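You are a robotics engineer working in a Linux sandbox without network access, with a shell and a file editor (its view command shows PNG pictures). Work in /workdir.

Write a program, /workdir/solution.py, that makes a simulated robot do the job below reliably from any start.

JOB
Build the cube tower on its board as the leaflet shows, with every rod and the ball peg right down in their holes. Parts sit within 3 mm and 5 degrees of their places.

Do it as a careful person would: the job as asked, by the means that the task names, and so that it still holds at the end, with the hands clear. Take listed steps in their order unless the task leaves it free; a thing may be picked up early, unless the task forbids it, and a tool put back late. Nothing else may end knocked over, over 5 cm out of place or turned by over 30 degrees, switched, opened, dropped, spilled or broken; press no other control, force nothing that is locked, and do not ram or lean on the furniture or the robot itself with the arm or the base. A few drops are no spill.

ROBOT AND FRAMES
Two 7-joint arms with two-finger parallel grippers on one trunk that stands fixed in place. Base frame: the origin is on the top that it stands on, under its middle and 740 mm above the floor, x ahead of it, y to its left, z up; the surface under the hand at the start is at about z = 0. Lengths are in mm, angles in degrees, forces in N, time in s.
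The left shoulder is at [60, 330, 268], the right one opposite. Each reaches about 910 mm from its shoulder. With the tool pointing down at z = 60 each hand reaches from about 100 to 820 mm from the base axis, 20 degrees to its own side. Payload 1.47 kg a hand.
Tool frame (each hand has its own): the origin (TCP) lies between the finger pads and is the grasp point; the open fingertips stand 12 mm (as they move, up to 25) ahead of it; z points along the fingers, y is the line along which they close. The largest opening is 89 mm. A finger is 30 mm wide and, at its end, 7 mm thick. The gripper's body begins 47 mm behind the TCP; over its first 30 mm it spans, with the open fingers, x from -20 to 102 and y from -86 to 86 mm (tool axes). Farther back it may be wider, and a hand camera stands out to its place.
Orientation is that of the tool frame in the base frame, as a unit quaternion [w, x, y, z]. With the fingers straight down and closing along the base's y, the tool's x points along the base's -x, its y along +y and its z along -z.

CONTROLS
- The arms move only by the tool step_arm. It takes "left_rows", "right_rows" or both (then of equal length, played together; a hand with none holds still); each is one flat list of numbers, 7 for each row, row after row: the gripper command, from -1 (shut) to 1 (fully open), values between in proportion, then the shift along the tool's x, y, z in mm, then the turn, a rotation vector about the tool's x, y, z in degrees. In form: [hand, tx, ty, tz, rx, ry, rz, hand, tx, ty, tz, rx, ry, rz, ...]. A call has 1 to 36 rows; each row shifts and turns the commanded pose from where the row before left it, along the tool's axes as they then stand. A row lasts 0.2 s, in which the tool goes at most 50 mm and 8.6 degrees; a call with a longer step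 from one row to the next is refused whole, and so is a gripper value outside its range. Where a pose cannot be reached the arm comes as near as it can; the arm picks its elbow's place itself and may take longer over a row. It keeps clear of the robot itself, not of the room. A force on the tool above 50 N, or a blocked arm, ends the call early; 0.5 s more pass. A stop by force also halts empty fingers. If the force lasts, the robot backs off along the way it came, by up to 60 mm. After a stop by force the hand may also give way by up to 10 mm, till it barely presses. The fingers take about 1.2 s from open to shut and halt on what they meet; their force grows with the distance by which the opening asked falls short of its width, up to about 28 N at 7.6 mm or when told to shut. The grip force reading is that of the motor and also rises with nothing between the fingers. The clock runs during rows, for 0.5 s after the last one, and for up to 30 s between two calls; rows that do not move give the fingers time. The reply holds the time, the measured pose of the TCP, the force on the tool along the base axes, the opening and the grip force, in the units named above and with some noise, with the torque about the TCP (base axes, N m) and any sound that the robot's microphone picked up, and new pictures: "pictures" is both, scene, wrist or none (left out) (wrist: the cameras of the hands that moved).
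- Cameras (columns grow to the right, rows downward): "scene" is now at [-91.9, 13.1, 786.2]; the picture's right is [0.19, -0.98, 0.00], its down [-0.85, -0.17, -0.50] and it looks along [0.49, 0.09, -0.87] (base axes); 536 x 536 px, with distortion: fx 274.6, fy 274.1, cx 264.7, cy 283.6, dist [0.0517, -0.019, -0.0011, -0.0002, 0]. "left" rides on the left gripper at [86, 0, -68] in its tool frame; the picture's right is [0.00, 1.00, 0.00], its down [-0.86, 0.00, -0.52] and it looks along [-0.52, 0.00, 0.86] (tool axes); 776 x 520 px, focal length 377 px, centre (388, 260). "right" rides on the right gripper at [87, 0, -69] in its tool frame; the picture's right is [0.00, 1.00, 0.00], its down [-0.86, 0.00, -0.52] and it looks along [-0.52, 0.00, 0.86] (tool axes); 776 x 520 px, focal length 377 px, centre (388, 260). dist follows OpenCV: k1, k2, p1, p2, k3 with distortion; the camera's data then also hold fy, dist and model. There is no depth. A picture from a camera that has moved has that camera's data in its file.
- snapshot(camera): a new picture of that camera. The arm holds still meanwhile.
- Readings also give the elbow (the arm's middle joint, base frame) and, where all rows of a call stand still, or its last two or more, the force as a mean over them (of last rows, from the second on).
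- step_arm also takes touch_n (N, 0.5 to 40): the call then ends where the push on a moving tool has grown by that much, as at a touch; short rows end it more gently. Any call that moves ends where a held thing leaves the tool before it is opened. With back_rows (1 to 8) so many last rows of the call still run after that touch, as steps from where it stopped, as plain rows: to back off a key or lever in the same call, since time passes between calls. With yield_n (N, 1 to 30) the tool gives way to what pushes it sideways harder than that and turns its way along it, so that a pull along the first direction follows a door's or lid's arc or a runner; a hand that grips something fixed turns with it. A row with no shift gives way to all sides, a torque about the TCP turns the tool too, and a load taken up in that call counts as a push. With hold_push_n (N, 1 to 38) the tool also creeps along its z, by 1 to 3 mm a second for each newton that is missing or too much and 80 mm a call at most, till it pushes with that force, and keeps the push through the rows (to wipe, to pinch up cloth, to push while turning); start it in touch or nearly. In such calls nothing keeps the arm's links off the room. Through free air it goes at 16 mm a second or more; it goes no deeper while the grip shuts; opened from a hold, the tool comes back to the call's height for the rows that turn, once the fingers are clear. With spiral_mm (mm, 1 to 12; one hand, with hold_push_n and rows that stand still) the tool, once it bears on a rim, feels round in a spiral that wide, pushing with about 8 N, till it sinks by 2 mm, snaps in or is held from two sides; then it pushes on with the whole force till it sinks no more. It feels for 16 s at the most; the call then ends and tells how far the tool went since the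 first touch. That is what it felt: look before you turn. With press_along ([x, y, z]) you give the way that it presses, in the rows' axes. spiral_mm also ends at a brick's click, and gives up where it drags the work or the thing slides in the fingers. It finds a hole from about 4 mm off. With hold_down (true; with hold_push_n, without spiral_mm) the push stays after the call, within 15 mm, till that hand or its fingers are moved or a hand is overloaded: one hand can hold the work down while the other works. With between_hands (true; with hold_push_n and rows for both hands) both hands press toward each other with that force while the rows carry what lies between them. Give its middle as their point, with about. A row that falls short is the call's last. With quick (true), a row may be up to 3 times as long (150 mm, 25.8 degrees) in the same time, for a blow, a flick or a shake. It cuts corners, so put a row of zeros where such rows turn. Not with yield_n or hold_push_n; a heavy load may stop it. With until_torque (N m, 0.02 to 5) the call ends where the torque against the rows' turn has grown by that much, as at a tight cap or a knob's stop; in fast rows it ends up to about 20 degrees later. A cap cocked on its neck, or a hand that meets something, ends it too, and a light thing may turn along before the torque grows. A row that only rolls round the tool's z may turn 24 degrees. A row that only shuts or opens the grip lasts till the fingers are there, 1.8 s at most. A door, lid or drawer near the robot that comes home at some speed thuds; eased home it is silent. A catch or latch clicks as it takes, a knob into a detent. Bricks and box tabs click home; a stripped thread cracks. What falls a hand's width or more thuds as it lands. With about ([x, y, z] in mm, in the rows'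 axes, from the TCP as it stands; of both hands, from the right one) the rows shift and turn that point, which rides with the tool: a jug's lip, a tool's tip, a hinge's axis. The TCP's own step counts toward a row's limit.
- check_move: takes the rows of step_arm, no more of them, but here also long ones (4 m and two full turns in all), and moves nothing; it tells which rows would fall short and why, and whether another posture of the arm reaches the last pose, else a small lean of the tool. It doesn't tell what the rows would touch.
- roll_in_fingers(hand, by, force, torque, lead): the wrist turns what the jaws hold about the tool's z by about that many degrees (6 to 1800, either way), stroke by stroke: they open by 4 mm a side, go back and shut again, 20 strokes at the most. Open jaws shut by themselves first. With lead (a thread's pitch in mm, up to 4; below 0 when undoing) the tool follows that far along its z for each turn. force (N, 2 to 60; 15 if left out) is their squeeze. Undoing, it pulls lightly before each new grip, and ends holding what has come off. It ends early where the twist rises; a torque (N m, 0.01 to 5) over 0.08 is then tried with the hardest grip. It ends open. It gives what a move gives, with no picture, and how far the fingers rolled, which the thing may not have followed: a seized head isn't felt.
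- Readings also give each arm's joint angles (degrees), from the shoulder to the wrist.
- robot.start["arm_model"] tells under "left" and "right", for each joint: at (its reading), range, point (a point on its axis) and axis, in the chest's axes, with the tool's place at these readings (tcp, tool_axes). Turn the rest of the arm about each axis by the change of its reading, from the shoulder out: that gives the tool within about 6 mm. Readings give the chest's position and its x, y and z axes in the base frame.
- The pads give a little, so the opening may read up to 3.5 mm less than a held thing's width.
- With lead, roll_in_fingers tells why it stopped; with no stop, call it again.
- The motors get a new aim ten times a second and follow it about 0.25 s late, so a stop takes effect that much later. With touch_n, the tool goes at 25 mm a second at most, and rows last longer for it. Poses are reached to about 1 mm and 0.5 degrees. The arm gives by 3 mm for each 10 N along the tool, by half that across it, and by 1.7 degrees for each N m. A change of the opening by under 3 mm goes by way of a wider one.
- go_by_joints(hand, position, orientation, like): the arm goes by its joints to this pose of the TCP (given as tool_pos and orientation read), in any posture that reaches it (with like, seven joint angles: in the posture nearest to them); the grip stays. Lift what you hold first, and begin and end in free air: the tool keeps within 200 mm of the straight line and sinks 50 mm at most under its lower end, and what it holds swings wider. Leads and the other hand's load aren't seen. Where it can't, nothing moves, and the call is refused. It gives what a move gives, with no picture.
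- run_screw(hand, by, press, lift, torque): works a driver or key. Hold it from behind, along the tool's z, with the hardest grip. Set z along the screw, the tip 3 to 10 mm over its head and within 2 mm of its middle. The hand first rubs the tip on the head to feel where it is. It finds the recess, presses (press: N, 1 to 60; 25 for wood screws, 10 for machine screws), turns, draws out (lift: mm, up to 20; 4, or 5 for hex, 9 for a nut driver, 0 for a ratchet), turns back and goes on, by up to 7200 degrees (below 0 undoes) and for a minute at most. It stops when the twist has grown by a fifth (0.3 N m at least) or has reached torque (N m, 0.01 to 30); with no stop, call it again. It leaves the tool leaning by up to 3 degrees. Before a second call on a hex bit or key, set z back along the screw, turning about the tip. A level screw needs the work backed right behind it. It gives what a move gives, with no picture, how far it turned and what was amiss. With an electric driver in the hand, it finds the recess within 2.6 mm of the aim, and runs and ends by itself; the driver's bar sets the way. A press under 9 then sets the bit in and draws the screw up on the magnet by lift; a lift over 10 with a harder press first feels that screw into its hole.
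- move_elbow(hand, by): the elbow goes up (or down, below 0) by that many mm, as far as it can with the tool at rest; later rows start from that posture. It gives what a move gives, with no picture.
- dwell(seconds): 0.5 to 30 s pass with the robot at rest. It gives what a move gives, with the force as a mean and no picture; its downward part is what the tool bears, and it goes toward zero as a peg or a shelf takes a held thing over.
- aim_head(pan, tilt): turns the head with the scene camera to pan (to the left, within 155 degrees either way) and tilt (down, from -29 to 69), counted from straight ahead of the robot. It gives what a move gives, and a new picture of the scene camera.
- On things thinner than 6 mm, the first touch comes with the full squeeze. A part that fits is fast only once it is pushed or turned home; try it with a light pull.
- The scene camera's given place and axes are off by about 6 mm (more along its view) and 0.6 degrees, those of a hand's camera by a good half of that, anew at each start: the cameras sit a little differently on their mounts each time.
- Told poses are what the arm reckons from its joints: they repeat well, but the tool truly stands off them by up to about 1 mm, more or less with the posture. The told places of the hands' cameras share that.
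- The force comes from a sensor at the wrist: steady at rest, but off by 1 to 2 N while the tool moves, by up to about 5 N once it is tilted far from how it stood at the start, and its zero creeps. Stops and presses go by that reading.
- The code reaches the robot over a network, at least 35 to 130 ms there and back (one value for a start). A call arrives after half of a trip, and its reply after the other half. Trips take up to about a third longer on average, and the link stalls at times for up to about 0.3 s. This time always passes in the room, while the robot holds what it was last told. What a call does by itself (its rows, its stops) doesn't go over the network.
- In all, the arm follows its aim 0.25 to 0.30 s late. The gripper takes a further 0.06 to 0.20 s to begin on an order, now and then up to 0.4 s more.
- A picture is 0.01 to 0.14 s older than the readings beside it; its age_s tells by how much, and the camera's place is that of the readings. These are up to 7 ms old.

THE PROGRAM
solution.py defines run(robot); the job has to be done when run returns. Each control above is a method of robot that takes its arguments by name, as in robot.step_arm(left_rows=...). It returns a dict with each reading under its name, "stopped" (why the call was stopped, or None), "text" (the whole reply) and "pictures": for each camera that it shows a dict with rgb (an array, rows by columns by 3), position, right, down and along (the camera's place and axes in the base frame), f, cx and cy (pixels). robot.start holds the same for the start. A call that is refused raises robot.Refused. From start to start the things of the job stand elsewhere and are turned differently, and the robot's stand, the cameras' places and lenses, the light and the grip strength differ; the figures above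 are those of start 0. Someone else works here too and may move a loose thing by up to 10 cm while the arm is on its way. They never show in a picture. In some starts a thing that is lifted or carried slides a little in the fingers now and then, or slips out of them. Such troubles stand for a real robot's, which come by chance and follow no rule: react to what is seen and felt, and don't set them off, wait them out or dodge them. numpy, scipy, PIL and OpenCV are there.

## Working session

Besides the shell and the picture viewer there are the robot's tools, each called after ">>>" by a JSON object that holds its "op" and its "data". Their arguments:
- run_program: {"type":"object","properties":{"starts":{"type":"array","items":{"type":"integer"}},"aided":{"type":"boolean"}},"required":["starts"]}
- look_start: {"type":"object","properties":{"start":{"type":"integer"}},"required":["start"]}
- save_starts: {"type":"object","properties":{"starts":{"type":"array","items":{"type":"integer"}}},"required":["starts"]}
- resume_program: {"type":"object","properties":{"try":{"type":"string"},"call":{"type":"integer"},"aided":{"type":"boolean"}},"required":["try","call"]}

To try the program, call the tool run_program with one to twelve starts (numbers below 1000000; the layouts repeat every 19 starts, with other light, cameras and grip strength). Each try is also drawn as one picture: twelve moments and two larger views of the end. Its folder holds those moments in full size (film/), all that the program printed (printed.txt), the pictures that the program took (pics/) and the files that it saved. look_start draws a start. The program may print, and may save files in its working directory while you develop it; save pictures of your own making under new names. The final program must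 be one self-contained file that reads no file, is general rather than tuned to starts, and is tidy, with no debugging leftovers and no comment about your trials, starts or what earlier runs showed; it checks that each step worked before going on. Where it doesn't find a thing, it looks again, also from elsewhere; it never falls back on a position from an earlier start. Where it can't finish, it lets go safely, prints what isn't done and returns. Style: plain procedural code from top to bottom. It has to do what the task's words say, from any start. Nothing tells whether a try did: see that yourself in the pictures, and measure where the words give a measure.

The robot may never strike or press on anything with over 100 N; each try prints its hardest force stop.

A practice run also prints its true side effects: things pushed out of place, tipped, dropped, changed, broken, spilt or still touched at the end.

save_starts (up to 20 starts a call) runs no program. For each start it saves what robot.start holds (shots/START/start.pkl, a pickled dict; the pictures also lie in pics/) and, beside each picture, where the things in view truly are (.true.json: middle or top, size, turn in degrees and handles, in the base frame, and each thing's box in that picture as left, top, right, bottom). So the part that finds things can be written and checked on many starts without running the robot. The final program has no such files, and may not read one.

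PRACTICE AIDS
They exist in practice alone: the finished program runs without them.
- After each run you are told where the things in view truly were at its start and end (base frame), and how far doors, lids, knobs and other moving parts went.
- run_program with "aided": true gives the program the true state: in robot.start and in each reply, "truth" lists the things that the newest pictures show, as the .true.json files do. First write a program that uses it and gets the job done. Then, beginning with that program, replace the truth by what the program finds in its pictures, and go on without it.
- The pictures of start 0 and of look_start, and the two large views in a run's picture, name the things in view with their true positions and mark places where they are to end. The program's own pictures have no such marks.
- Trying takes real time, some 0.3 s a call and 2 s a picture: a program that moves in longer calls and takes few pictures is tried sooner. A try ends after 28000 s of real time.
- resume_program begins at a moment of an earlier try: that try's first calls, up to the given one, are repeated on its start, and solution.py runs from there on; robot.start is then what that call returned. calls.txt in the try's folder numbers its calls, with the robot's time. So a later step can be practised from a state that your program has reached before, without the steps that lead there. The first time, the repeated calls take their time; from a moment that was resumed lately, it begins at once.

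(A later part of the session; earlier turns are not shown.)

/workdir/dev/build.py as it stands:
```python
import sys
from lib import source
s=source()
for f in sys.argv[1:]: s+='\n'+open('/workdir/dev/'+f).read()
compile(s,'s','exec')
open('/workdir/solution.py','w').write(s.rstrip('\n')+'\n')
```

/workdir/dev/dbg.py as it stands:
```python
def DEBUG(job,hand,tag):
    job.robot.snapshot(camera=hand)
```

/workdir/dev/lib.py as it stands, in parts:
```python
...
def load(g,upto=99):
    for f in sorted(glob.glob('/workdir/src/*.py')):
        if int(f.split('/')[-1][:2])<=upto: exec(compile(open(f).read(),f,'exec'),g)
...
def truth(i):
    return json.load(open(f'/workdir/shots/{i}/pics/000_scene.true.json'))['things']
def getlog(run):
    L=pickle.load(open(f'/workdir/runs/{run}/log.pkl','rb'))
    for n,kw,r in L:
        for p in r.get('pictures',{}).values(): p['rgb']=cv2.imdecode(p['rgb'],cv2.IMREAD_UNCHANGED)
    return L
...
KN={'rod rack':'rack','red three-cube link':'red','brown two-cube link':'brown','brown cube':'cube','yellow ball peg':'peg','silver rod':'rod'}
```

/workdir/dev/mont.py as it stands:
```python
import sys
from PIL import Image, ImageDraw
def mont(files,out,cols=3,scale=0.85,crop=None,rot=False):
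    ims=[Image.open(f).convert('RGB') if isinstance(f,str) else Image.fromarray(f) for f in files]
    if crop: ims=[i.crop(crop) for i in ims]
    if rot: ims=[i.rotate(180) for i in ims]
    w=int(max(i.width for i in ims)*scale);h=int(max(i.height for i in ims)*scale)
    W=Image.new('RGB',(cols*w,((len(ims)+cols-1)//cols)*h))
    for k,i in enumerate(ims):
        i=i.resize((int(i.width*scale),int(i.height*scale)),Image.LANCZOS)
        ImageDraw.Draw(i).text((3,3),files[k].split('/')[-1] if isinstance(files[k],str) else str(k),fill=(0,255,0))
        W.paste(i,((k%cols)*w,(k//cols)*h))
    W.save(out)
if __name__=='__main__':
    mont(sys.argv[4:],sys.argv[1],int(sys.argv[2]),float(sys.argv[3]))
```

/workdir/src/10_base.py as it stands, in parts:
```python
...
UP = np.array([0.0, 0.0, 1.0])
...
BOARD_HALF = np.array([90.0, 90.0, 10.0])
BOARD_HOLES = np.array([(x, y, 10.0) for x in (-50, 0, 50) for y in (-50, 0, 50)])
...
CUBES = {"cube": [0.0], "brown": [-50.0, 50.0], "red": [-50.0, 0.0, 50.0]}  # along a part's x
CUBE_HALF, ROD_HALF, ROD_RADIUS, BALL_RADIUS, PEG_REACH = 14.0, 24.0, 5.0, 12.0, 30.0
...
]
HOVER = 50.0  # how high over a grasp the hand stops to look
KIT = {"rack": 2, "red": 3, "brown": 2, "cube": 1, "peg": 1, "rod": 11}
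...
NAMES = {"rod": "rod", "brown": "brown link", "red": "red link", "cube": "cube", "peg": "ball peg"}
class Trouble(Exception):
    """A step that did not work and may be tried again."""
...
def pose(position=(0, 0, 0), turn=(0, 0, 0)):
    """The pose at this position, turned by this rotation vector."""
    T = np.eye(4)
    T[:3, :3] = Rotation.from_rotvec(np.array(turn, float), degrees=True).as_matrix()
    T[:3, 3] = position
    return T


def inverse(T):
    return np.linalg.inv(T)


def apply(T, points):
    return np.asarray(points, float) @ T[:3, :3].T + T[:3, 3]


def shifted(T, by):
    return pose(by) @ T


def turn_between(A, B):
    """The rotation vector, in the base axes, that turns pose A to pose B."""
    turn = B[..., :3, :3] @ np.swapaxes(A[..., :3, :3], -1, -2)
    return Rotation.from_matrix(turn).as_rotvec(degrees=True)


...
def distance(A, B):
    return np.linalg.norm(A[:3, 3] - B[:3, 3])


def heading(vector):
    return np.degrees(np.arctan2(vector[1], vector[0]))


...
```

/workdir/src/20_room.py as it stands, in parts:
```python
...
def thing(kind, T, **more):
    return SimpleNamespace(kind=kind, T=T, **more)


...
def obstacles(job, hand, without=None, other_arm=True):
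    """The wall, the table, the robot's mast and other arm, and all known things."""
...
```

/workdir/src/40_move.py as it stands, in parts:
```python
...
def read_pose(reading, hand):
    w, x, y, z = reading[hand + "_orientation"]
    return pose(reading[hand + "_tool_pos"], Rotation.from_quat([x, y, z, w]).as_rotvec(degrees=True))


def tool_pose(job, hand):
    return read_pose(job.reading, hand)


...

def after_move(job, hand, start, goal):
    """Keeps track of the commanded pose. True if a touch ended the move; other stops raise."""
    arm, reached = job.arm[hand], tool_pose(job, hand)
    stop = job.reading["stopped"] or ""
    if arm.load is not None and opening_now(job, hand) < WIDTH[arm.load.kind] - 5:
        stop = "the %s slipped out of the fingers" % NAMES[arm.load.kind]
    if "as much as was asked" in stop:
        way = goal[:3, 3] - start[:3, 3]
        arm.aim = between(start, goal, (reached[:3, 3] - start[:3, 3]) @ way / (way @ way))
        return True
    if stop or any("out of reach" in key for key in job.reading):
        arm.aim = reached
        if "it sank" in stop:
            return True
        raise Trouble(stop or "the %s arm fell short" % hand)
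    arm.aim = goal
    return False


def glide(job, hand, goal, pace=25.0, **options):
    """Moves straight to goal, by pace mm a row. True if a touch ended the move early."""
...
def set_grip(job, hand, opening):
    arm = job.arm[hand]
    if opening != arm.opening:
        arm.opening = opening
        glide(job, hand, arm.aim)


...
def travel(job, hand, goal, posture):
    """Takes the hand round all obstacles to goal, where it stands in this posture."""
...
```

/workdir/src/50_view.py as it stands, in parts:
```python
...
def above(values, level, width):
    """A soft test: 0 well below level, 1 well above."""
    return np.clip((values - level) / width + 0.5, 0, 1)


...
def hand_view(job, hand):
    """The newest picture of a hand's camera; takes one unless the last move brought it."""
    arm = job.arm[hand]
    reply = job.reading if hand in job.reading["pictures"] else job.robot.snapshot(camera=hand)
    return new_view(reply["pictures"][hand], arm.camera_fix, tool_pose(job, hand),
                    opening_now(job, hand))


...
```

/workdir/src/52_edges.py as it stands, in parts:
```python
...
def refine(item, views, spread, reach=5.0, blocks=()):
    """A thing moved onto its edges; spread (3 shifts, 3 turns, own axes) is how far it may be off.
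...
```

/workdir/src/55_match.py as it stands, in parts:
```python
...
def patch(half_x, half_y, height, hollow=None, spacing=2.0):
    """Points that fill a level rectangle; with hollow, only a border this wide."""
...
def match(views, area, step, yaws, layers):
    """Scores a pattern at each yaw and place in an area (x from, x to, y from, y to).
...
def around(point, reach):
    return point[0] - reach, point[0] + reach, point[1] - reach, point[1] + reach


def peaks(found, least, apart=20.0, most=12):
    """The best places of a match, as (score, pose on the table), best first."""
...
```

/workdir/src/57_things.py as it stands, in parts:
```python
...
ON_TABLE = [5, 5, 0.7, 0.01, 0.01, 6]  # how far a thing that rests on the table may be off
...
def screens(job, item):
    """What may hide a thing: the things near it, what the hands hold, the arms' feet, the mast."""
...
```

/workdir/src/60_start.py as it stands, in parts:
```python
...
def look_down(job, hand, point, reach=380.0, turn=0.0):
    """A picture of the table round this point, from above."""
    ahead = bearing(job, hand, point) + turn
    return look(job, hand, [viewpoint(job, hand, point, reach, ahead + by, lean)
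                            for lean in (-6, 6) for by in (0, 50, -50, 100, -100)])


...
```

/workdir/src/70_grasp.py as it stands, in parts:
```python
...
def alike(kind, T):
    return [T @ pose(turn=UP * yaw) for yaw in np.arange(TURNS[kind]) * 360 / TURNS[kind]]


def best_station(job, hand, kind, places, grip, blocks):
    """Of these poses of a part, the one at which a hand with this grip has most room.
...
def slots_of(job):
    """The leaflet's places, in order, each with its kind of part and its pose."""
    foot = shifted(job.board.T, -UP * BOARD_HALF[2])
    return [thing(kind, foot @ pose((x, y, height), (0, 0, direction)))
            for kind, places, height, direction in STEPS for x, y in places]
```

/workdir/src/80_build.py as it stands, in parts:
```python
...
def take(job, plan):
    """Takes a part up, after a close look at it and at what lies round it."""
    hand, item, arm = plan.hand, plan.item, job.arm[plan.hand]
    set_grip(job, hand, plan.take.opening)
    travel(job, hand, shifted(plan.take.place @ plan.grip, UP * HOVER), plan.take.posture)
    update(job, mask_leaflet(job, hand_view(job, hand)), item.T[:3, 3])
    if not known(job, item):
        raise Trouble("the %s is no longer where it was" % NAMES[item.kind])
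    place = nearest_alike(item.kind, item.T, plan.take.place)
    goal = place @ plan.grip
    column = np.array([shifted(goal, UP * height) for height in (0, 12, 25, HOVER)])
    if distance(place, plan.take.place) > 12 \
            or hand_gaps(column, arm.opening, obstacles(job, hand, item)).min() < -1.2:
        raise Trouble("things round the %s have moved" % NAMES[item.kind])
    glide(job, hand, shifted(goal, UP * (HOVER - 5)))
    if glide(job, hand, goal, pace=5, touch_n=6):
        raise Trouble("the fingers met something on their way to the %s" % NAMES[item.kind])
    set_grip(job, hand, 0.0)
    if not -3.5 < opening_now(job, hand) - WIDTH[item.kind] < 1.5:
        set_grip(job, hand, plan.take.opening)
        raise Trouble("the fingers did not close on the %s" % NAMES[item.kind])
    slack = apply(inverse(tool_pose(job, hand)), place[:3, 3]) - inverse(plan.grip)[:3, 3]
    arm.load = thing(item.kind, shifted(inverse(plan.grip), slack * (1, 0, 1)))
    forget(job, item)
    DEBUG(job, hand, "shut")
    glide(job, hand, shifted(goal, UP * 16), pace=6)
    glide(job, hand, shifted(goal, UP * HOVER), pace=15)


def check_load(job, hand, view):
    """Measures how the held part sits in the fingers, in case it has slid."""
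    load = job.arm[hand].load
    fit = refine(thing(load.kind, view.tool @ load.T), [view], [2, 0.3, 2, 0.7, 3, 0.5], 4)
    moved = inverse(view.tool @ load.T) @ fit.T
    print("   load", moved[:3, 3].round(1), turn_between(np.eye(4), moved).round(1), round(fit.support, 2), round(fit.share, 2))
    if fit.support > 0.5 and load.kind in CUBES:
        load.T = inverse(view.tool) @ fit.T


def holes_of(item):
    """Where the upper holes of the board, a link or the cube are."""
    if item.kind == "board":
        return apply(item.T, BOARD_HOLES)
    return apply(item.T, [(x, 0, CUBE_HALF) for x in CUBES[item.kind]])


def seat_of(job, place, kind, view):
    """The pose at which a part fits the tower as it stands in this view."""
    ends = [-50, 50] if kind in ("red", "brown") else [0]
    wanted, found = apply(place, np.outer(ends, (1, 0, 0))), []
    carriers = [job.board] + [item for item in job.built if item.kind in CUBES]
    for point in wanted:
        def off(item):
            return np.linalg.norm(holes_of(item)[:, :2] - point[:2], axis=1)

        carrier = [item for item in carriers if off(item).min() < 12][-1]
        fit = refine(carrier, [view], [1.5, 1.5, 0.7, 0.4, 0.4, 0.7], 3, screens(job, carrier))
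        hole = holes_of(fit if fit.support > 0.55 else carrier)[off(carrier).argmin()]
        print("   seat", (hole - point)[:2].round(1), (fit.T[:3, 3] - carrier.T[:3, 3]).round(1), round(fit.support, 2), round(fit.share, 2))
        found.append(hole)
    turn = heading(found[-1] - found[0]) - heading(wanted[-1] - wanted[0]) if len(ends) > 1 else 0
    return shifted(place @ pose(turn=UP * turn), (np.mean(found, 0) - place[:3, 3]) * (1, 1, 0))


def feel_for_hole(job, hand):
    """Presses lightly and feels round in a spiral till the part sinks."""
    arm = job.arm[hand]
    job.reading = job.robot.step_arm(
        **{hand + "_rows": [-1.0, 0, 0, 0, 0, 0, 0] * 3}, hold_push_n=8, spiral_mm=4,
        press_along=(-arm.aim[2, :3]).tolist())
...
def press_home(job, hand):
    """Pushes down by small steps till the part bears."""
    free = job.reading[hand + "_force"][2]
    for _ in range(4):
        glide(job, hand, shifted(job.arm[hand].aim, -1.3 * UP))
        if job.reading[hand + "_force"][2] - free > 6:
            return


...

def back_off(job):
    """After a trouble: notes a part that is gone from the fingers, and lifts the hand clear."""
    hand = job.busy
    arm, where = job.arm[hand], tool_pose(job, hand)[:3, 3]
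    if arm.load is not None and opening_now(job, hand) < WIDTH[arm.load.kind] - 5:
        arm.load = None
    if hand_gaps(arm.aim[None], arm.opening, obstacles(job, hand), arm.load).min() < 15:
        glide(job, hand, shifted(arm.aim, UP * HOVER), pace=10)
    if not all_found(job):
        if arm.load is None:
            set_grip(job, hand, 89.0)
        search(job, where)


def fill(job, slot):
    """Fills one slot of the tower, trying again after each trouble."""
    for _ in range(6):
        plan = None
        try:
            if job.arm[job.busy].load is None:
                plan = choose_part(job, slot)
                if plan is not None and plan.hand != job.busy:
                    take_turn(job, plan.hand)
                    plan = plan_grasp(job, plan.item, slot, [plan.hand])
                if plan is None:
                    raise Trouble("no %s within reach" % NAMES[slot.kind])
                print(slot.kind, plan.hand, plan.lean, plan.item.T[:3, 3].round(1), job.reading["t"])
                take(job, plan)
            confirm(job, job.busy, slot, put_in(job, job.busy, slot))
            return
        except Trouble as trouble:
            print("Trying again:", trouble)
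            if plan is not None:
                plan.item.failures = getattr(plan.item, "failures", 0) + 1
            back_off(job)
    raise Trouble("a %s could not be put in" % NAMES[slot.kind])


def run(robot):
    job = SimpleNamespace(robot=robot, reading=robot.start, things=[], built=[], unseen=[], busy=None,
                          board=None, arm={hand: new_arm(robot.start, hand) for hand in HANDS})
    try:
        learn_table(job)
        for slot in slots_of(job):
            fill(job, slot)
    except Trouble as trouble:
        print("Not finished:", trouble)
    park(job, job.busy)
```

```bash
cd /workdir/dev; cat > t_slide.py <<'E'
from lib import *
import sys
load(globals())
for run_ in sys.argv[1:]:
  L=getlog(run_);rd=None;cur=None
  for i,(n,kw,r) in enumerate(L):
    if 'left_tool_pos' in r: rd=r
    if 'truth' in r and 'job' in r:
        for h,l in r['job']['load'].items():
            if l is None: continue
            T=read_pose(rd,h)@l[1]
            c=T[:3,3]-(UP*9 if l[0]=='peg' else 0)
            ts=[t for t in r['truth'] if KN[t['name']]==l[0] and np.linalg.norm(t['centre']-c)<15]
            w=r['where'][-3:]
            if ts and n!='snapshot' and ('take' in w or 'travel' in w):
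                t=ts[0];d=(np.array(t['centre'])-c)@read_pose(rd,h)[:3,:3]
                if 'take' in w and 'set_grip' not in w and cur!='take': print('\n',run_,i,l[0],h,end=': ')
                cur='take' if 'take' in w else 'x'
                print('[%.0f %.0f %.0f|%d]'%(*d,t['tilt']),end=' ')
E
python3 t_slide.py 007_start29 007_start30; echo; python3 - <<'E'
import sys; sys.path.insert(0,'/workdir/dev')
from lib import *
L=getlog('007_start30')
for i in (88,89,90,108,109,110): print(i,L[i][1].keys(),L[i][2]['text'][:900],'\n')
E
```

```text
 007_start29 46 rod left: [1 0 -2|0] [2 -0 -2|0] [1 -0 -2|0] 
88 dict_keys(['left_rows']) t: 130.6
left_tool_pos: [284.9, -30.0, 74.0]
left_orientation: [-0.001, 0.865, -0.502, 0.002]
left_force: [0.3, -0.1, 0.3]
left_torque: [0.02, 0.05, -0.01]
left_opening: 9.9
left_finger_force: 27.6
left_joint angles: [51.4, 6.4, 6.6, 137.9, -1.6, 35.5, -1.0]
left_elbow: [108.1, 260.1, 553.1]
right_tool_pos: [349.7, -509.6, 340.5]
right_orientation: [0.001, 1.0, -0.001, 0.0]
right_force: [0.8, -0.2, 0.2]
right_torque: [0.02, 0.12, 0.02]
right_opening: 25.5
right_finger_force: 0.1
right_joint angles: [-32.0, -26.7, 0.2, 123.9, 0.0, 82.7, -31.7]
right_elbow: [-12.2, -285.0, 553.0]
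left joints allow a turn about the tool's z of: [170.0, -180.0]
chest position: [-0.1, 0.0, 268.0]
chest axes: [[1.0, 0.0, 0.0], [0.0, 1.0, 0.0], [0.0, 0.0, 1.0]]
head pan, tilt: [-0.7, 60.2] 

89 dict_keys(['left_rows', 'touch_n']) t: 132.4
left_tool_pos: [284.7, -29.8, 62.9]
left_orientation: [-0.001, 0.865, -0.502, 0.002]
left_force: [0.3, 0.1, 1.2]
left_torque: [0.05, 0.03, 0.0]
left_opening: 9.9
left_finger_force: 27.3
left_joint angles: [51.4, 8.0, 6.6, 138.2, -2.1, 33.6, -0.7]
left_elbow: [113.0, 254.0, 551.0]
right_tool_pos: [349.7, -509.6, 340.5]
right_orientation: [0.001, 1.0, -0.001, 0.0]
right_force: [0.4, 0.2, 0.0]
right_torque: [-0.03, 0.07, 0.02]
right_opening: 25.5
right_finger_force: 0.0
right_joint angles: [-32.0, -26.7, 0.2, 123.9, 0.0, 82.7, -31.7]
right_elbow: [-12.2, -285.0, 553.0]
left joints allow a turn about the tool's z of: [180.0, -180.0]
chest position: [-0.1, 0.0, 268.0]
chest axes: [[1.0, 0.0, 0.0], [0.0, 1.0, 0.0], [0.0, 0.0, 1.0]]
head pan, tilt: [-0.7, 60.2]
stopped in row 6 (left hand): the force on the tool changed by as much as was asked; the commanded pose now lies on the row's  

90 dict_keys(['left_rows', 'hold_push_n', 'spiral_mm', 'press_along']) t: 135.4
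left_tool_pos: [285.1, -29.0, 53.9]
left_orientation: [0.003, 0.865, -0.502, 0.0]
left_force: [-0.2, 0.2, 2.1]
left_mean force: [-0.68, 0.96, 6.07]
left_torque: [0.05, 0.02, 0.0]
left_opening: 9.9
left_finger_force: 28.1
left_joint angles: [50.9, 9.3, 6.8, 138.6, -1.6, 32.0, -1.3]
left_elbow: [117.1, 249.0, 548.9]
right_tool_pos: [349.7, -509.6, 340.5]
right_orientation: [0.001, 1.0, -0.001, 0.0]
right_force: [0.3, 0.0, 0.1]
right_mean force: [0.36, -0.06, -0.02]
right_torque: [-0.01, 0.05, 0.01]
right_opening: 25.5
right_finger_force: 0.1
right_joint angles: [-32.0, -26.7, 0.2, 123.9, 0.0, 82.7, -31.7]
right_elbow: [-12.2, -285.0, 553.0]
left joints allow a turn about the tool's z of: [180.0, -180.0]
the left tool went since the first touch: [-0.1, 0.8, -8.7]
chest position: [-0.1, 0.0, 268.0]
chest axes: [[1.0, 0.0, 0.0], [0.0, 1.0, 0.0], [0.0, 0.0, 1.0]]
head pan, tilt: [-0.7 

108 dict_keys(['right_rows']) t: 159.2
left_tool_pos: [350.5, 345.5, 340.3]
left_orientation: [0.002, 1.0, 0.0, -0.002]
left_force: [0.1, -0.1, 0.3]
left_torque: [0.02, 0.01, 0.0]
left_opening: 25.5
left_finger_force: 0.0
left_joint angles: [-2.8, -36.4, -0.2, 130.6, 0.0, 86.0, -3.0]
left_elbow: [-70.9, 324.3, 535.0]
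right_tool_pos: [285.3, -130.2, 74.9]
right_orientation: [-0.001, 0.94, 0.34, 0.003]
right_force: [0.3, 0.0, 0.0]
right_torque: [-0.01, 0.05, 0.01]
right_opening: 9.9
right_finger_force: 28.2
right_joint angles: [40.6, -15.9, 1.1, 162.4, 0.6, 33.2, 1.3]
right_elbow: [37.0, -347.9, 563.9]
right joints allow a turn about the tool's z of: [220.0, -220.0]
chest position: [-0.1, 0.0, 268.0]
chest axes: [[1.0, 0.0, 0.0], [0.0, 1.0, 0.0], [0.0, 0.0, 1.0]]
head pan, tilt: [-0.7, 60.2] 

109 dict_keys(['right_rows', 'touch_n']) t: 160.9
left_tool_pos: [350.5, 345.5, 340.3]
left_orientation: [0.002, 1.0, 0.0, -0.002]
left_force: [0.3, -0.1, 0.6]
left_torque: [0.02, 0.04, 0.0]
left_opening: 25.5
left_finger_force: 0.0
left_joint angles: [-2.8, -36.4, -0.2, 130.6, 0.0, 86.0, -3.0]
left_elbow: [-70.9, 324.3, 535.0]
right_tool_pos: [285.2, -129.8, 62.9]
right_orientation: [-0.001, 0.94, 0.34, 0.003]
right_force: [0.2, -0.2, -0.3]
right_torque: [0.02, 0.03, 0.01]
right_opening: 9.9
right_finger_force: 28.1
right_joint angles: [40.5, -13.3, 1.2, 162.8, 0.6, 30.2, 1.4]
right_elbow: [47.2, -340.0, 564.9]
right joints allow a turn about the tool's z of: [220.0, -220.0]
chest position: [-0.1, 0.0, 268.0]
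chest axes: [[1.0, 0.0, 0.0], [0.0, 1.0, 0.0], [0.0, 0.0, 1.0]]
head pan, tilt: [-0.7, 60.2]
stopped in row 6 (right hand): the force on the tool changed by as much as was asked; the commanded pose now lies on the row's l 

110 dict_keys(['right_rows', 'hold_push_n', 'spiral_mm', 'press_along']) t: 172.3
left_tool_pos: [350.5, 345.5, 340.3]
left_orientation: [0.002, 1.0, 0.0, -0.002]
left_force: [0.2, 0.0, 0.5]
left_mean force: [0.14, -0.18, 0.54]
left_torque: [0.0, 0.03, 0.0]
left_opening: 25.5
left_finger_force: 0.0
left_joint angles: [-2.8, -36.4, -0.2, 130.6, 0.0, 86.0, -3.0]
left_elbow: [-70.9, 324.3, 535.0]
right_tool_pos: [278.6, -135.7, 52.8]
right_orientation: [0.002, 0.941, 0.337, 0.004]
right_force: [5.8, -6.1, 10.3]
right_mean force: [0.37, -0.76, 7.11]
right_torque: [-0.19, -0.16, 0.01]
right_opening: 9.9
right_finger_force: 28.1
right_joint angles: [39.9, -12.9, 2.2, 165.0, 0.2, 27.5, 2.4]
right_elbow: [48.1, -338.0, 565.1]
right joints allow a turn about the tool's z of: [220.0, -220.0]
the right tool went since the first touch: [-7.1, -5.8, -1.1]
chest position: [-0.1, 0.0, 268.0]
chest axes: [[1.0, 0.0, 0.0001], [0.0, 1.0, -0.0001], [-0.0001, 0.0001, 1.0]]
head  
Traceback (most recent call last):
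  File "/workdir/dev/t_slide.py", line 13, in <module>
    ts=[t for t in r['truth'] if KN[t['name']]==l[0] and np.linalg.norm(t['centre']-c)<15]
                                 ~~^^^^^^^^^^^
KeyError: 'tower board'
```

```bash
cd /workdir/dev; sed -i "s/^KN={/KN={'tower board':'board',/" lib.py; sed -i "s/KN\[t\['name'\]\]/KN.get(t['name'])/" t_slide.py; python3 t_slide.py 007_start29 007_start30; echo; python3 - <<'E'
import sys; sys.path.insert(0,'/workdir/dev')
from lib import *
for run in ('007_start29','007_start30'):
  L=getlog(run);last=None
  for i,(n,kw,r) in enumerate(L):
    for t in r.get('truth',[]):
        if 'board' in t['name'] and t!=last: print(run,i,t);last=t
for i in range(19): print(i,[ (t['name'],t['centre']) for t in truth(i) if t['name'] not in KN or 'board' in t['name']])
E
```

```text
 007_start29 46 rod left: [1 0 -2|0] [2 -0 -2|0] [1 -0 -2|0] 
 007_start29 65 rod left: [-0 0 -1|0] [-0 0 -0|0] [-0 0 -1|0] 
 007_start29 83 rod left: [1 1 -1|0] [1 0 -2|0] [1 0 -1|0] 
 007_start29 102 rod left: [-1 0 -1|0] [-1 1 -0|0] [-1 1 0|0] 
 007_start29 120 brown left: [0 -0 -0|0] [1 -0 -1|0] [1 0 -0|0] [1 0 -1|0] 
 007_start29 140 brown left: [1 -0 -1|0] [1 0 -1|0] [1 0 -1|0] [1 1 -1|0] [1 1 -1|0] 
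 007_start29 160 rod left: [1 0 -1|0] [0 0 -1|0] [1 0 0|0] [-0 1 -0|0] 
 007_start29 180 rod left: [1 -0 -3|0] [0 0 -2|0] [0 -0 -2|0] [0 0 -2|0] [1 1 -2|0] 
 007_start29 202 rod left: [0 1 -1|0] [0 0 -1|0] [0 0 -1|0] [0 -0 -0|0] 
 007_start29 222 rod left: [1 0 -1|0] [1 1 -1|0] [1 0 -1|0] 
 007_start29 243 red right: [-0 0 -0|0] [0 0 -0|0] [0 0 -1|0] [0 -0 -1|0] [0 0 -0|0] 
 007_start29 264 red right: [-0 -0 -1|0] [0 -0 -1|0] [-0 0 -1|0] [0 -0 -1|0] 
 007_start29 284 rod left: [1 -0 -1|0] [1 0 -2|0] [0 0 -1|0] [1 1 -2|0] 
 007_start29 304 rod left: [1 1 -1|0] [-0 0 -1|0] [-0 0 -1|0] [1 0 -1|29] [-0 0 -1|0] 
 007_start29 326 red right: [-1 -0 -1|0] [-1 -0 -1|0] [-0 0 -1|0] [-1 -0 -0|0] 
 007_start29 347 rod left: [1 1 -1|0] [1 1 -1|0] [1 0 -1|0] [1 1 -1|0] 
 007_start29 369 cube left: [1 0 -3|0] [1 0 -3|0] [1 0 -3|0] [1 0 -3|0] 
 007_start29 390 peg left: [1 1 -0|0] [0 0 -1|0] [0 0 -1|0] [0 0 -1|1] 
 007_start30 45 rod right: [1 0 -2|0] [1 0 -2|0] [1 -0 -1|0] 
 007_start30 64 rod right: [-0 0 -1|0] [-1 0 -1|0] [-1 0 -1|0] 
 007_start30 84 rod left: [0 -1 -0|0] [0 -1 -0|0] [0 -1 -1|0] 
 007_start30 104 rod right: [-0 -0 -1|0] [0 1 -1|0] [-0 -0 -1|0] 
 007_start30 123 brown left: [1 -0 -1|0] [0 -0 -1|0] [1 -0 -1|0] [0 0 -1|0] 
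 007_start30 145 brown left: [1 -0 -1|0] [1 0 -0|0] [0 0 -1|0] [0 -0 -1|0] [-0 -0 -1|0] 
 007_start30 172 rod left: [-0 -1 -1|0] [-0 -1 -1|0] [-0 -0 -0|0] [-1 -0 -1|0] 
 007_start30 192 rod left: [0 -0 -0|0] [0 0 -1|0] [1 -0 -1|0] 
 007_start30 212 rod left: [0 0 -2|0] [0 -0 -2|0] [-0 -0 -2|0] [0 -0 -2|0] 
 007_start30 233 rod left: [0 0 -1|0] [-1 -0 -2|0] [0 -0 -1|0] [0 -1 -1|0] [0 0 -1|0] 
 007_start30 256 red right: [1 -1 -0|0] [1 0 -1|0] [0 -0 -1|0] [-0 0 -1|0] 
 007_start30 277 red right: [0 -0 -0|0] [0 -0 -0|0] [0 -1 -0|0] [1 -0 4|1] 
 007_start30 299 rod left: [0 -0 -1|0] [0 -1 -1|0] [0 -1 -1|0] [1 0 -0|0] 
 007_start30 320 rod left: [1 -0 -1|0] [1 -0 -1|0] [1 -0 -2|0] [1 -1 -1|0] [1 -1 -1|0] 
 007_start30 342 red right: [1 -1 -1|0] [1 -0 -0|0] [0 0 -1|0] 
 007_start30 363 rod right: [1 0 -1|0] [1 0 -1|0] [1 -1 -2|0] [1 0 -1|0] 
007_start29 0 {'name': 'tower board', 'centre': [335.0, -80.0, 10.0], 'size': [180.0, 180.0, 20.0], 'yaw': -90.0, 'tilt': 0, 'foot_top_z': [0.0, 20.0]}
0 []
1 []
2 [('leaflet', [614.0, -80.0, 133.0]), ('tower board', [285.0, -80.0, 10.0])]
3 []
4 []
5 []
6 []
7 [('leaflet', [682.0, -72.0, 133.0]), ('tower board', [335.0, -30.0, 10.0])]
8 [('leaflet', [651.0, -9.0, 133.0])]
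9 []
10 [('tower board', [335.0, -80.0, 10.0]), ('leaflet', [661.0, -80.0, 133.0])]
11 []
12 [('tower board', [335.0, -80.0, 10.0])]
13 []
14 []
15 [('leaflet', [605.0, -159.0, 133.0]), ('tower board', [285.0, -130.0, 10.0])]
16 []
17 []
18 []
```

```bash
cd /workdir; python3 - <<'E'
import re
p='src/80_build.py';s=open(p).read()
a=s.index('def check_load');b=s.index('def back_off')
new='''def check_load(job, hand, view):
    """Measures how the held part sits in the fingers, in case it has slid."""
    load = job.arm[hand].load
    spread = [2, 0.3, 3, 0.7, 3, 0.5] if load.kind in CUBES else [0.3, 0.3, 4, 0.5, 0.5, 0.01]
    held = thing(load.kind, view.tool @ load.T)
    fits = [refine(thing(load.kind, shifted(held.T, -UP * sunk)), [view], spread, 4) for sunk in (0, 5, 10)]
    fit = max(fits, key=lambda fit: fit.support - 0.01 * distance(fit.T, held.T))
    moved = inverse(held.T) @ fit.T
    print("   load", moved[:3, 3].round(1), turn_between(np.eye(4), moved).round(1), [round(f.support, 2) for f in fits])
    if fit.support > 0.5:
        load.T = inverse(view.tool) @ (fit.T if load.kind in CUBES else shifted(held.T, UP * (fit.T - held.T)[2, 3]))


def holes_of(item):
    """Where the upper holes of the board, a link or the cube are."""
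    if item.kind == "board":
        return apply(item.T, BOARD_HOLES)
    return apply(item.T, [(x, 0, CUBE_HALF) for x in CUBES[item.kind]])


def move_tower(job, old, new):
    """Notes that the whole tower has slid on the table, so that a part of it went from old to new."""
    turn = pose(turn=UP * turn_between(old, new)[2])
    slide = shifted(turn, (new[:3, 3] - apply(turn, old[:3, 3])) * (1, 1, 0))
    for item in [job.board] + job.built + job.slots:
        item.T = slide @ item.T


def locate_tower(job):
    """Measures anew where the board stands, from above."""
    board = job.board
    layers = [("wood", patch(87, 87, 20, hollow=16), 1), ("wood", patch(104, 104, 10, hollow=8), -1)]
    for turn in (0, 80, -80):
        views = look_down(job, job.busy, board.T[:3, 3], 330 + job.slots[0].T[2, 3], turn)
        if views:
            found = match(views, around(board.T[:2, 3], 130), 2, heading(board.T[:3, 0]) + np.arange(-40, 41, 2), layers)
            for _, T in peaks(found, 0.3, most=1):
                fit = refine(thing("board", shifted(T, UP * BOARD_HALF[2])), views, ON_TABLE, 5)
                print("   tower", fit.T[:3, 3].round(1), heading(fit.T[:3, 0]), fit.support)
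                move_tower(job, board.T, fit.T)
                return


def seat_of(job, place, kind, view):
    """The pose at which a part fits the tower as it stands in this view; None if that is unclear."""
    ends = [-50, 50] if kind in ("red", "brown") else [0]
    wanted, found = apply(place, np.outer(ends, (1, 0, 0))), []
    carriers = [job.board] + [item for item in job.built if item.kind in CUBES]
    for point in wanted:
        def off(item):
            return np.linalg.norm(holes_of(item)[:, :2] - point[:2], axis=1)

        carrier = [item for item in carriers if off(item).min() < 12][-1]
        for reach in (3, 8):
            fit = refine(carrier, [view], [reach / 2, reach / 2, 0.7, 0.4, 0.4, reach / 4], reach, screens(job, carrier))
            hole = holes_of(fit)[off(carrier).argmin()]
            print("   seat", (hole - point)[:2].round(1), round(fit.support, 2), round(fit.share, 2))
            if fit.support > 0.5:
                found.append(hole)
                break
    if len(found) < len(wanted):
        return None
    turn = heading(found[-1] - found[0]) - heading(wanted[-1] - wanted[0]) if len(ends) > 1 else 0
    seat = shifted(place @ pose(turn=UP * turn), (np.mean(found, 0) - place[:3, 3]) * (1, 1, 0))
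    if distance(seat, place) > 2.5:
        move_tower(job, place, seat)
    return seat


def lower(job, hand, place):
    """Lowers the held part till it bears firmly, giving way where a chamfer leads it sideways.

    Gives how high over place the part has come to rest.
    """
    arm = job.arm[hand]
    goal = place @ inverse(arm.load.T)
    glide(job, hand, shifted(goal, UP * 18))
    free = force(job, hand)
    glide(job, hand, shifted(goal, -UP * 3), pace=2.5, touch_n=5)
    for _ in range(16):
        push, height = force(job, hand) - free, (tool_pose(job, hand) - goal)[2, 3]
        print("      %.1f" % height, push.round(1))
        sideways = np.linalg.norm(push[:2]) > 2.5
        if push[2] > 6 and not sideways or height < -6:
            break
        step = np.clip(0.13 * push * (1, 1, 0), -0.6, 0.6) * sideways - 1.3 * UP * (push[2] <= 6)
        glide(job, hand, shifted(arm.aim, step))
    return height


def put_in(job, hand, slot):
    """Puts the held part into its slot and lets go; gives the pose at which it is left."""
    arm, kind = job.arm[hand], slot.kind
    put = best_station(job, hand, kind, alike(kind, slot.T), inverse(arm.load.T), obstacles(job, hand))
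    if put is None:
        raise Trouble("no room to put the %s in as it is held" % NAMES[kind])
    travel(job, hand, shifted(put.place @ inverse(arm.load.T), UP * 28), put.posture)
    place = put.place
    for aside in ((0, 0, 0), (0, 0, 0), (2.5, 0, 0), (-2.5, 0, 0), (0, 2.5, 0), (0, -2.5, 0)):
        view = hand_view(job, hand)
        check_load(job, hand, view)
        place = seat_of(job, place, kind, view)
        if place is None:
            locate_tower(job)
            raise Trouble("the tower is not where it was")
        height = lower(job, hand, place @ pose(aside))
        if -6 <= height < 4.5:
            arm.load = None
            set_grip(job, hand, put.opening)
            glide(job, hand, shifted(arm.aim, UP * 50), pace=12)
            return place
        glide(job, hand, shifted(arm.aim, UP * (28 - height)), pace=6)
    raise Trouble("the %s does not go into its place" % NAMES[kind])


def confirm(job, hand, slot, place):
    """Looks at the part that was just put in, and counts it as built if it sits right."""
    item = thing(slot.kind, place)
    spread = [1.5, 1.5, 2, 1.5, 1.5, 1.5] if slot.kind in CUBES else [0.5, 0.5, 2, 1, 1, 0.01]
    fit = refine(item, [hand_view(job, hand)], spread, 3, screens(job, item))
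    print("   built", (fit.T[:3, 3] - slot.T[:3, 3]).round(1), turn_between(place, fit.T).round(1), round(fit.support, 2), round(fit.share, 2))
    if fit.support < 0.45:
        raise Trouble("the %s is not in its place" % NAMES[slot.kind])
    job.built.append(fit if slot.kind in CUBES else item)


'''
s=s[:a]+new+s[b:]
s=s.replace('''        for slot in slots_of(job):
            fill(job, slot)
''','''        job.slots = slots_of(job)
        while job.slots:
            fill(job, job.slots[0])
            job.slots.pop(0)
''').replace('    DEBUG(job, hand, "shut")\n','')
s=s.replace('for _ in range(6):\n        plan = None','for _ in range(4):\n        plan = None')
open(p,'w').write(s)
p='src/40_move.py';s=open(p).read()
s=s.replace('''def after_move''','''def force(job, hand):
    return np.array(job.reading[hand + "_force"], float)


def after_move''').replace('''        if "it sank" in stop:
            return True
''','')
open(p,'w').write(s)
p='src/10_base.py';s=open(p).read()
s=s.replace('HOVER = 50.0','HOVER = 58.0')
open(p,'w').write(s)
E
cat > dev/rec.py <<'E'

# ======== dev recorder
import pickle as _pickle, time as _time, traceback as _tb, builtins as _bi
_lines=[]
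def print(*a):
    _lines.append(' '.join(str(x) for x in a))
    if not _lines[-1].startswith('  ') and not _lines[-1].split()[0] in KIT: _bi.print(*a)
class _Rec:
    def __init__(s,robot):
        s.job=None;s._r=robot;s.start=robot.start;s.Refused=robot.Refused;s.log=[('start',{},s._slim(robot.start))]
    def _slim(s,r):
        d=dict(r)
        if 'pictures' in d:
            d['pictures']={k:{**p,'rgb':cv2.imencode('.png',p['rgb'])[1]} for k,p in d['pictures'].items()}
        return d
    def _state(s):
        j=s.job
        return dict(things=[(i.kind,i.T.copy()) for i in j.things],built=[(i.kind,i.T.copy()) for i in j.built],wall=getattr(j,'wall',None),
                    fix={h:a.camera_fix for h,a in j.arm.items()},load={h:a.load and (a.load.kind,a.load.T.copy()) for h,a in j.arm.items()},
                    aim={h:a.aim.copy() for h,a in j.arm.items()},opening={h:a.opening for h,a in j.arm.items()},busy=j.busy,line=len(_lines))
    def __getattr__(s,name):
        f=getattr(s._r,name)
        def call(**kw):
            try: r=f(**kw)
            except s.Refused as e:
                s.log.append((name,kw,{'refused':str(e)}));raise
            s.log.append((name,kw,s._slim(r)));s.log[-1][2]['where']=[fr.name for fr in _tb.extract_stack()[:-1]]
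            if s.job is not None: s.log[-1][2]['job']=s._state()
            return r
        return call
_run=run
_learn=learn_table
def learn_table(job):
    job.robot.job=job;_learn(job)
def run(robot):
    rec=_Rec(robot);t=_time.time()
    try: _run(rec)
    finally:
        _pickle.dump(rec.log,open('log.pkl','wb'))
        open('lines.txt','w').write('\n'.join(_lines)+'\n')
        print('real %.0f s, cpu %.0f s, calls %d'%(_time.time()-t,_time.process_time(),len(rec.log)))
E
cd dev; python3 build.py rec.py; cat fake.py | head -80; cat t_fake.py; du -sh ../runs; df -h /workdir | tail -1
```

```text
"""A kinematic stand-in for the robot, with blank pictures: checks planning without the simulator."""
import numpy as np,copy
class Fake:
    class Refused(Exception): pass
    def __init__(s,g,start):
        s.g=g;s.start=start;s.r={k:v for k,v in start.items()};s.arm={h:g['new_arm'](start,h) for h in g['HANDS']}
        s.q={h:np.array(start[h+'_joint angles'],float) for h in s.arm};s.calls=[]
    def _reply(s,hand,pics=False):
        g=s.g;T=g['forward'](s.arm[hand],s.q[hand][None])[0][0]
        x,y,z,w=g['Rotation'].from_matrix(T[:3,:3]).as_quat()
        s.r=dict(s.r);s.r.update({hand+'_tool_pos':list(T[:3,3]),hand+'_orientation':[w,x,y,z],hand+'_joint angles':list(s.q[hand]),'stopped':None,'pictures':{}})
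        if pics: s.r['pictures']=s.snapshot(camera=hand)['pictures']
        return s.r
    def snapshot(s,camera):
        p=dict(s.start['pictures'][camera])
        if camera!='scene':
            T=s.g['forward'](s.arm[camera],s.q[camera][None])[0][0]@s.arm[camera].mount
            p.update(position=T[:3,3],right=T[:3,0],down=T[:3,1],along=T[:3,2])
        return {'pictures':{camera:p}}
    def step_arm(s,**kw):
        g=s.g;hand='left' if 'left_rows' in kw else 'right';a=s.arm[hand]
        for row in np.reshape(kw[hand+'_rows'],(-1,7)):
            a.aim=a.aim@g['pose'](row[1:4],row[4:7]);s.q[hand]=g['follow'](a,s.q[hand][None],a.aim)[0][0]
        s.r['t']+=0.5+0.2*len(kw[hand+'_rows'])/7;s.r[hand+'_opening']=(row[0]+1)*44.5
        s.calls.append(('step',hand,a.aim[:3,3].round(),s.q[hand].round()))
        return s._reply(hand,kw.get('pictures')=='wrist')
    def go_by_joints(s,hand,position,orientation,like):
        s.r['t']+=3;s.q[hand]=np.array(like);s.arm[hand].aim=s.g['forward'](s.arm[hand],s.q[hand][None])[0][0]
        s.calls.append(('joints',hand,np.round(position),s.q[hand].round()))
        return s._reply(hand)
from lib import *
from fake import Fake
import time,io,contextlib,os
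load(globals());exec(open('exp3.py').read())
os.chdir('/tmp')
for i in map(int,sys.argv[1:]):
    f=Fake(globals(),shot(i));t=time.time();o=io.StringIO()
    with contextlib.redirect_stdout(o):
        try: run(f)
        except Trouble as e: print('TROUBLE',e)
    print(i,o.getvalue().replace('\n',' | '),len(f.calls),round(time.time()-t,1))
    if len(sys.argv)==2:
        for c in f.calls: print('  ',*c)
900M	../runs
/dev/vda        252G  2.4G   79G   3% /
```

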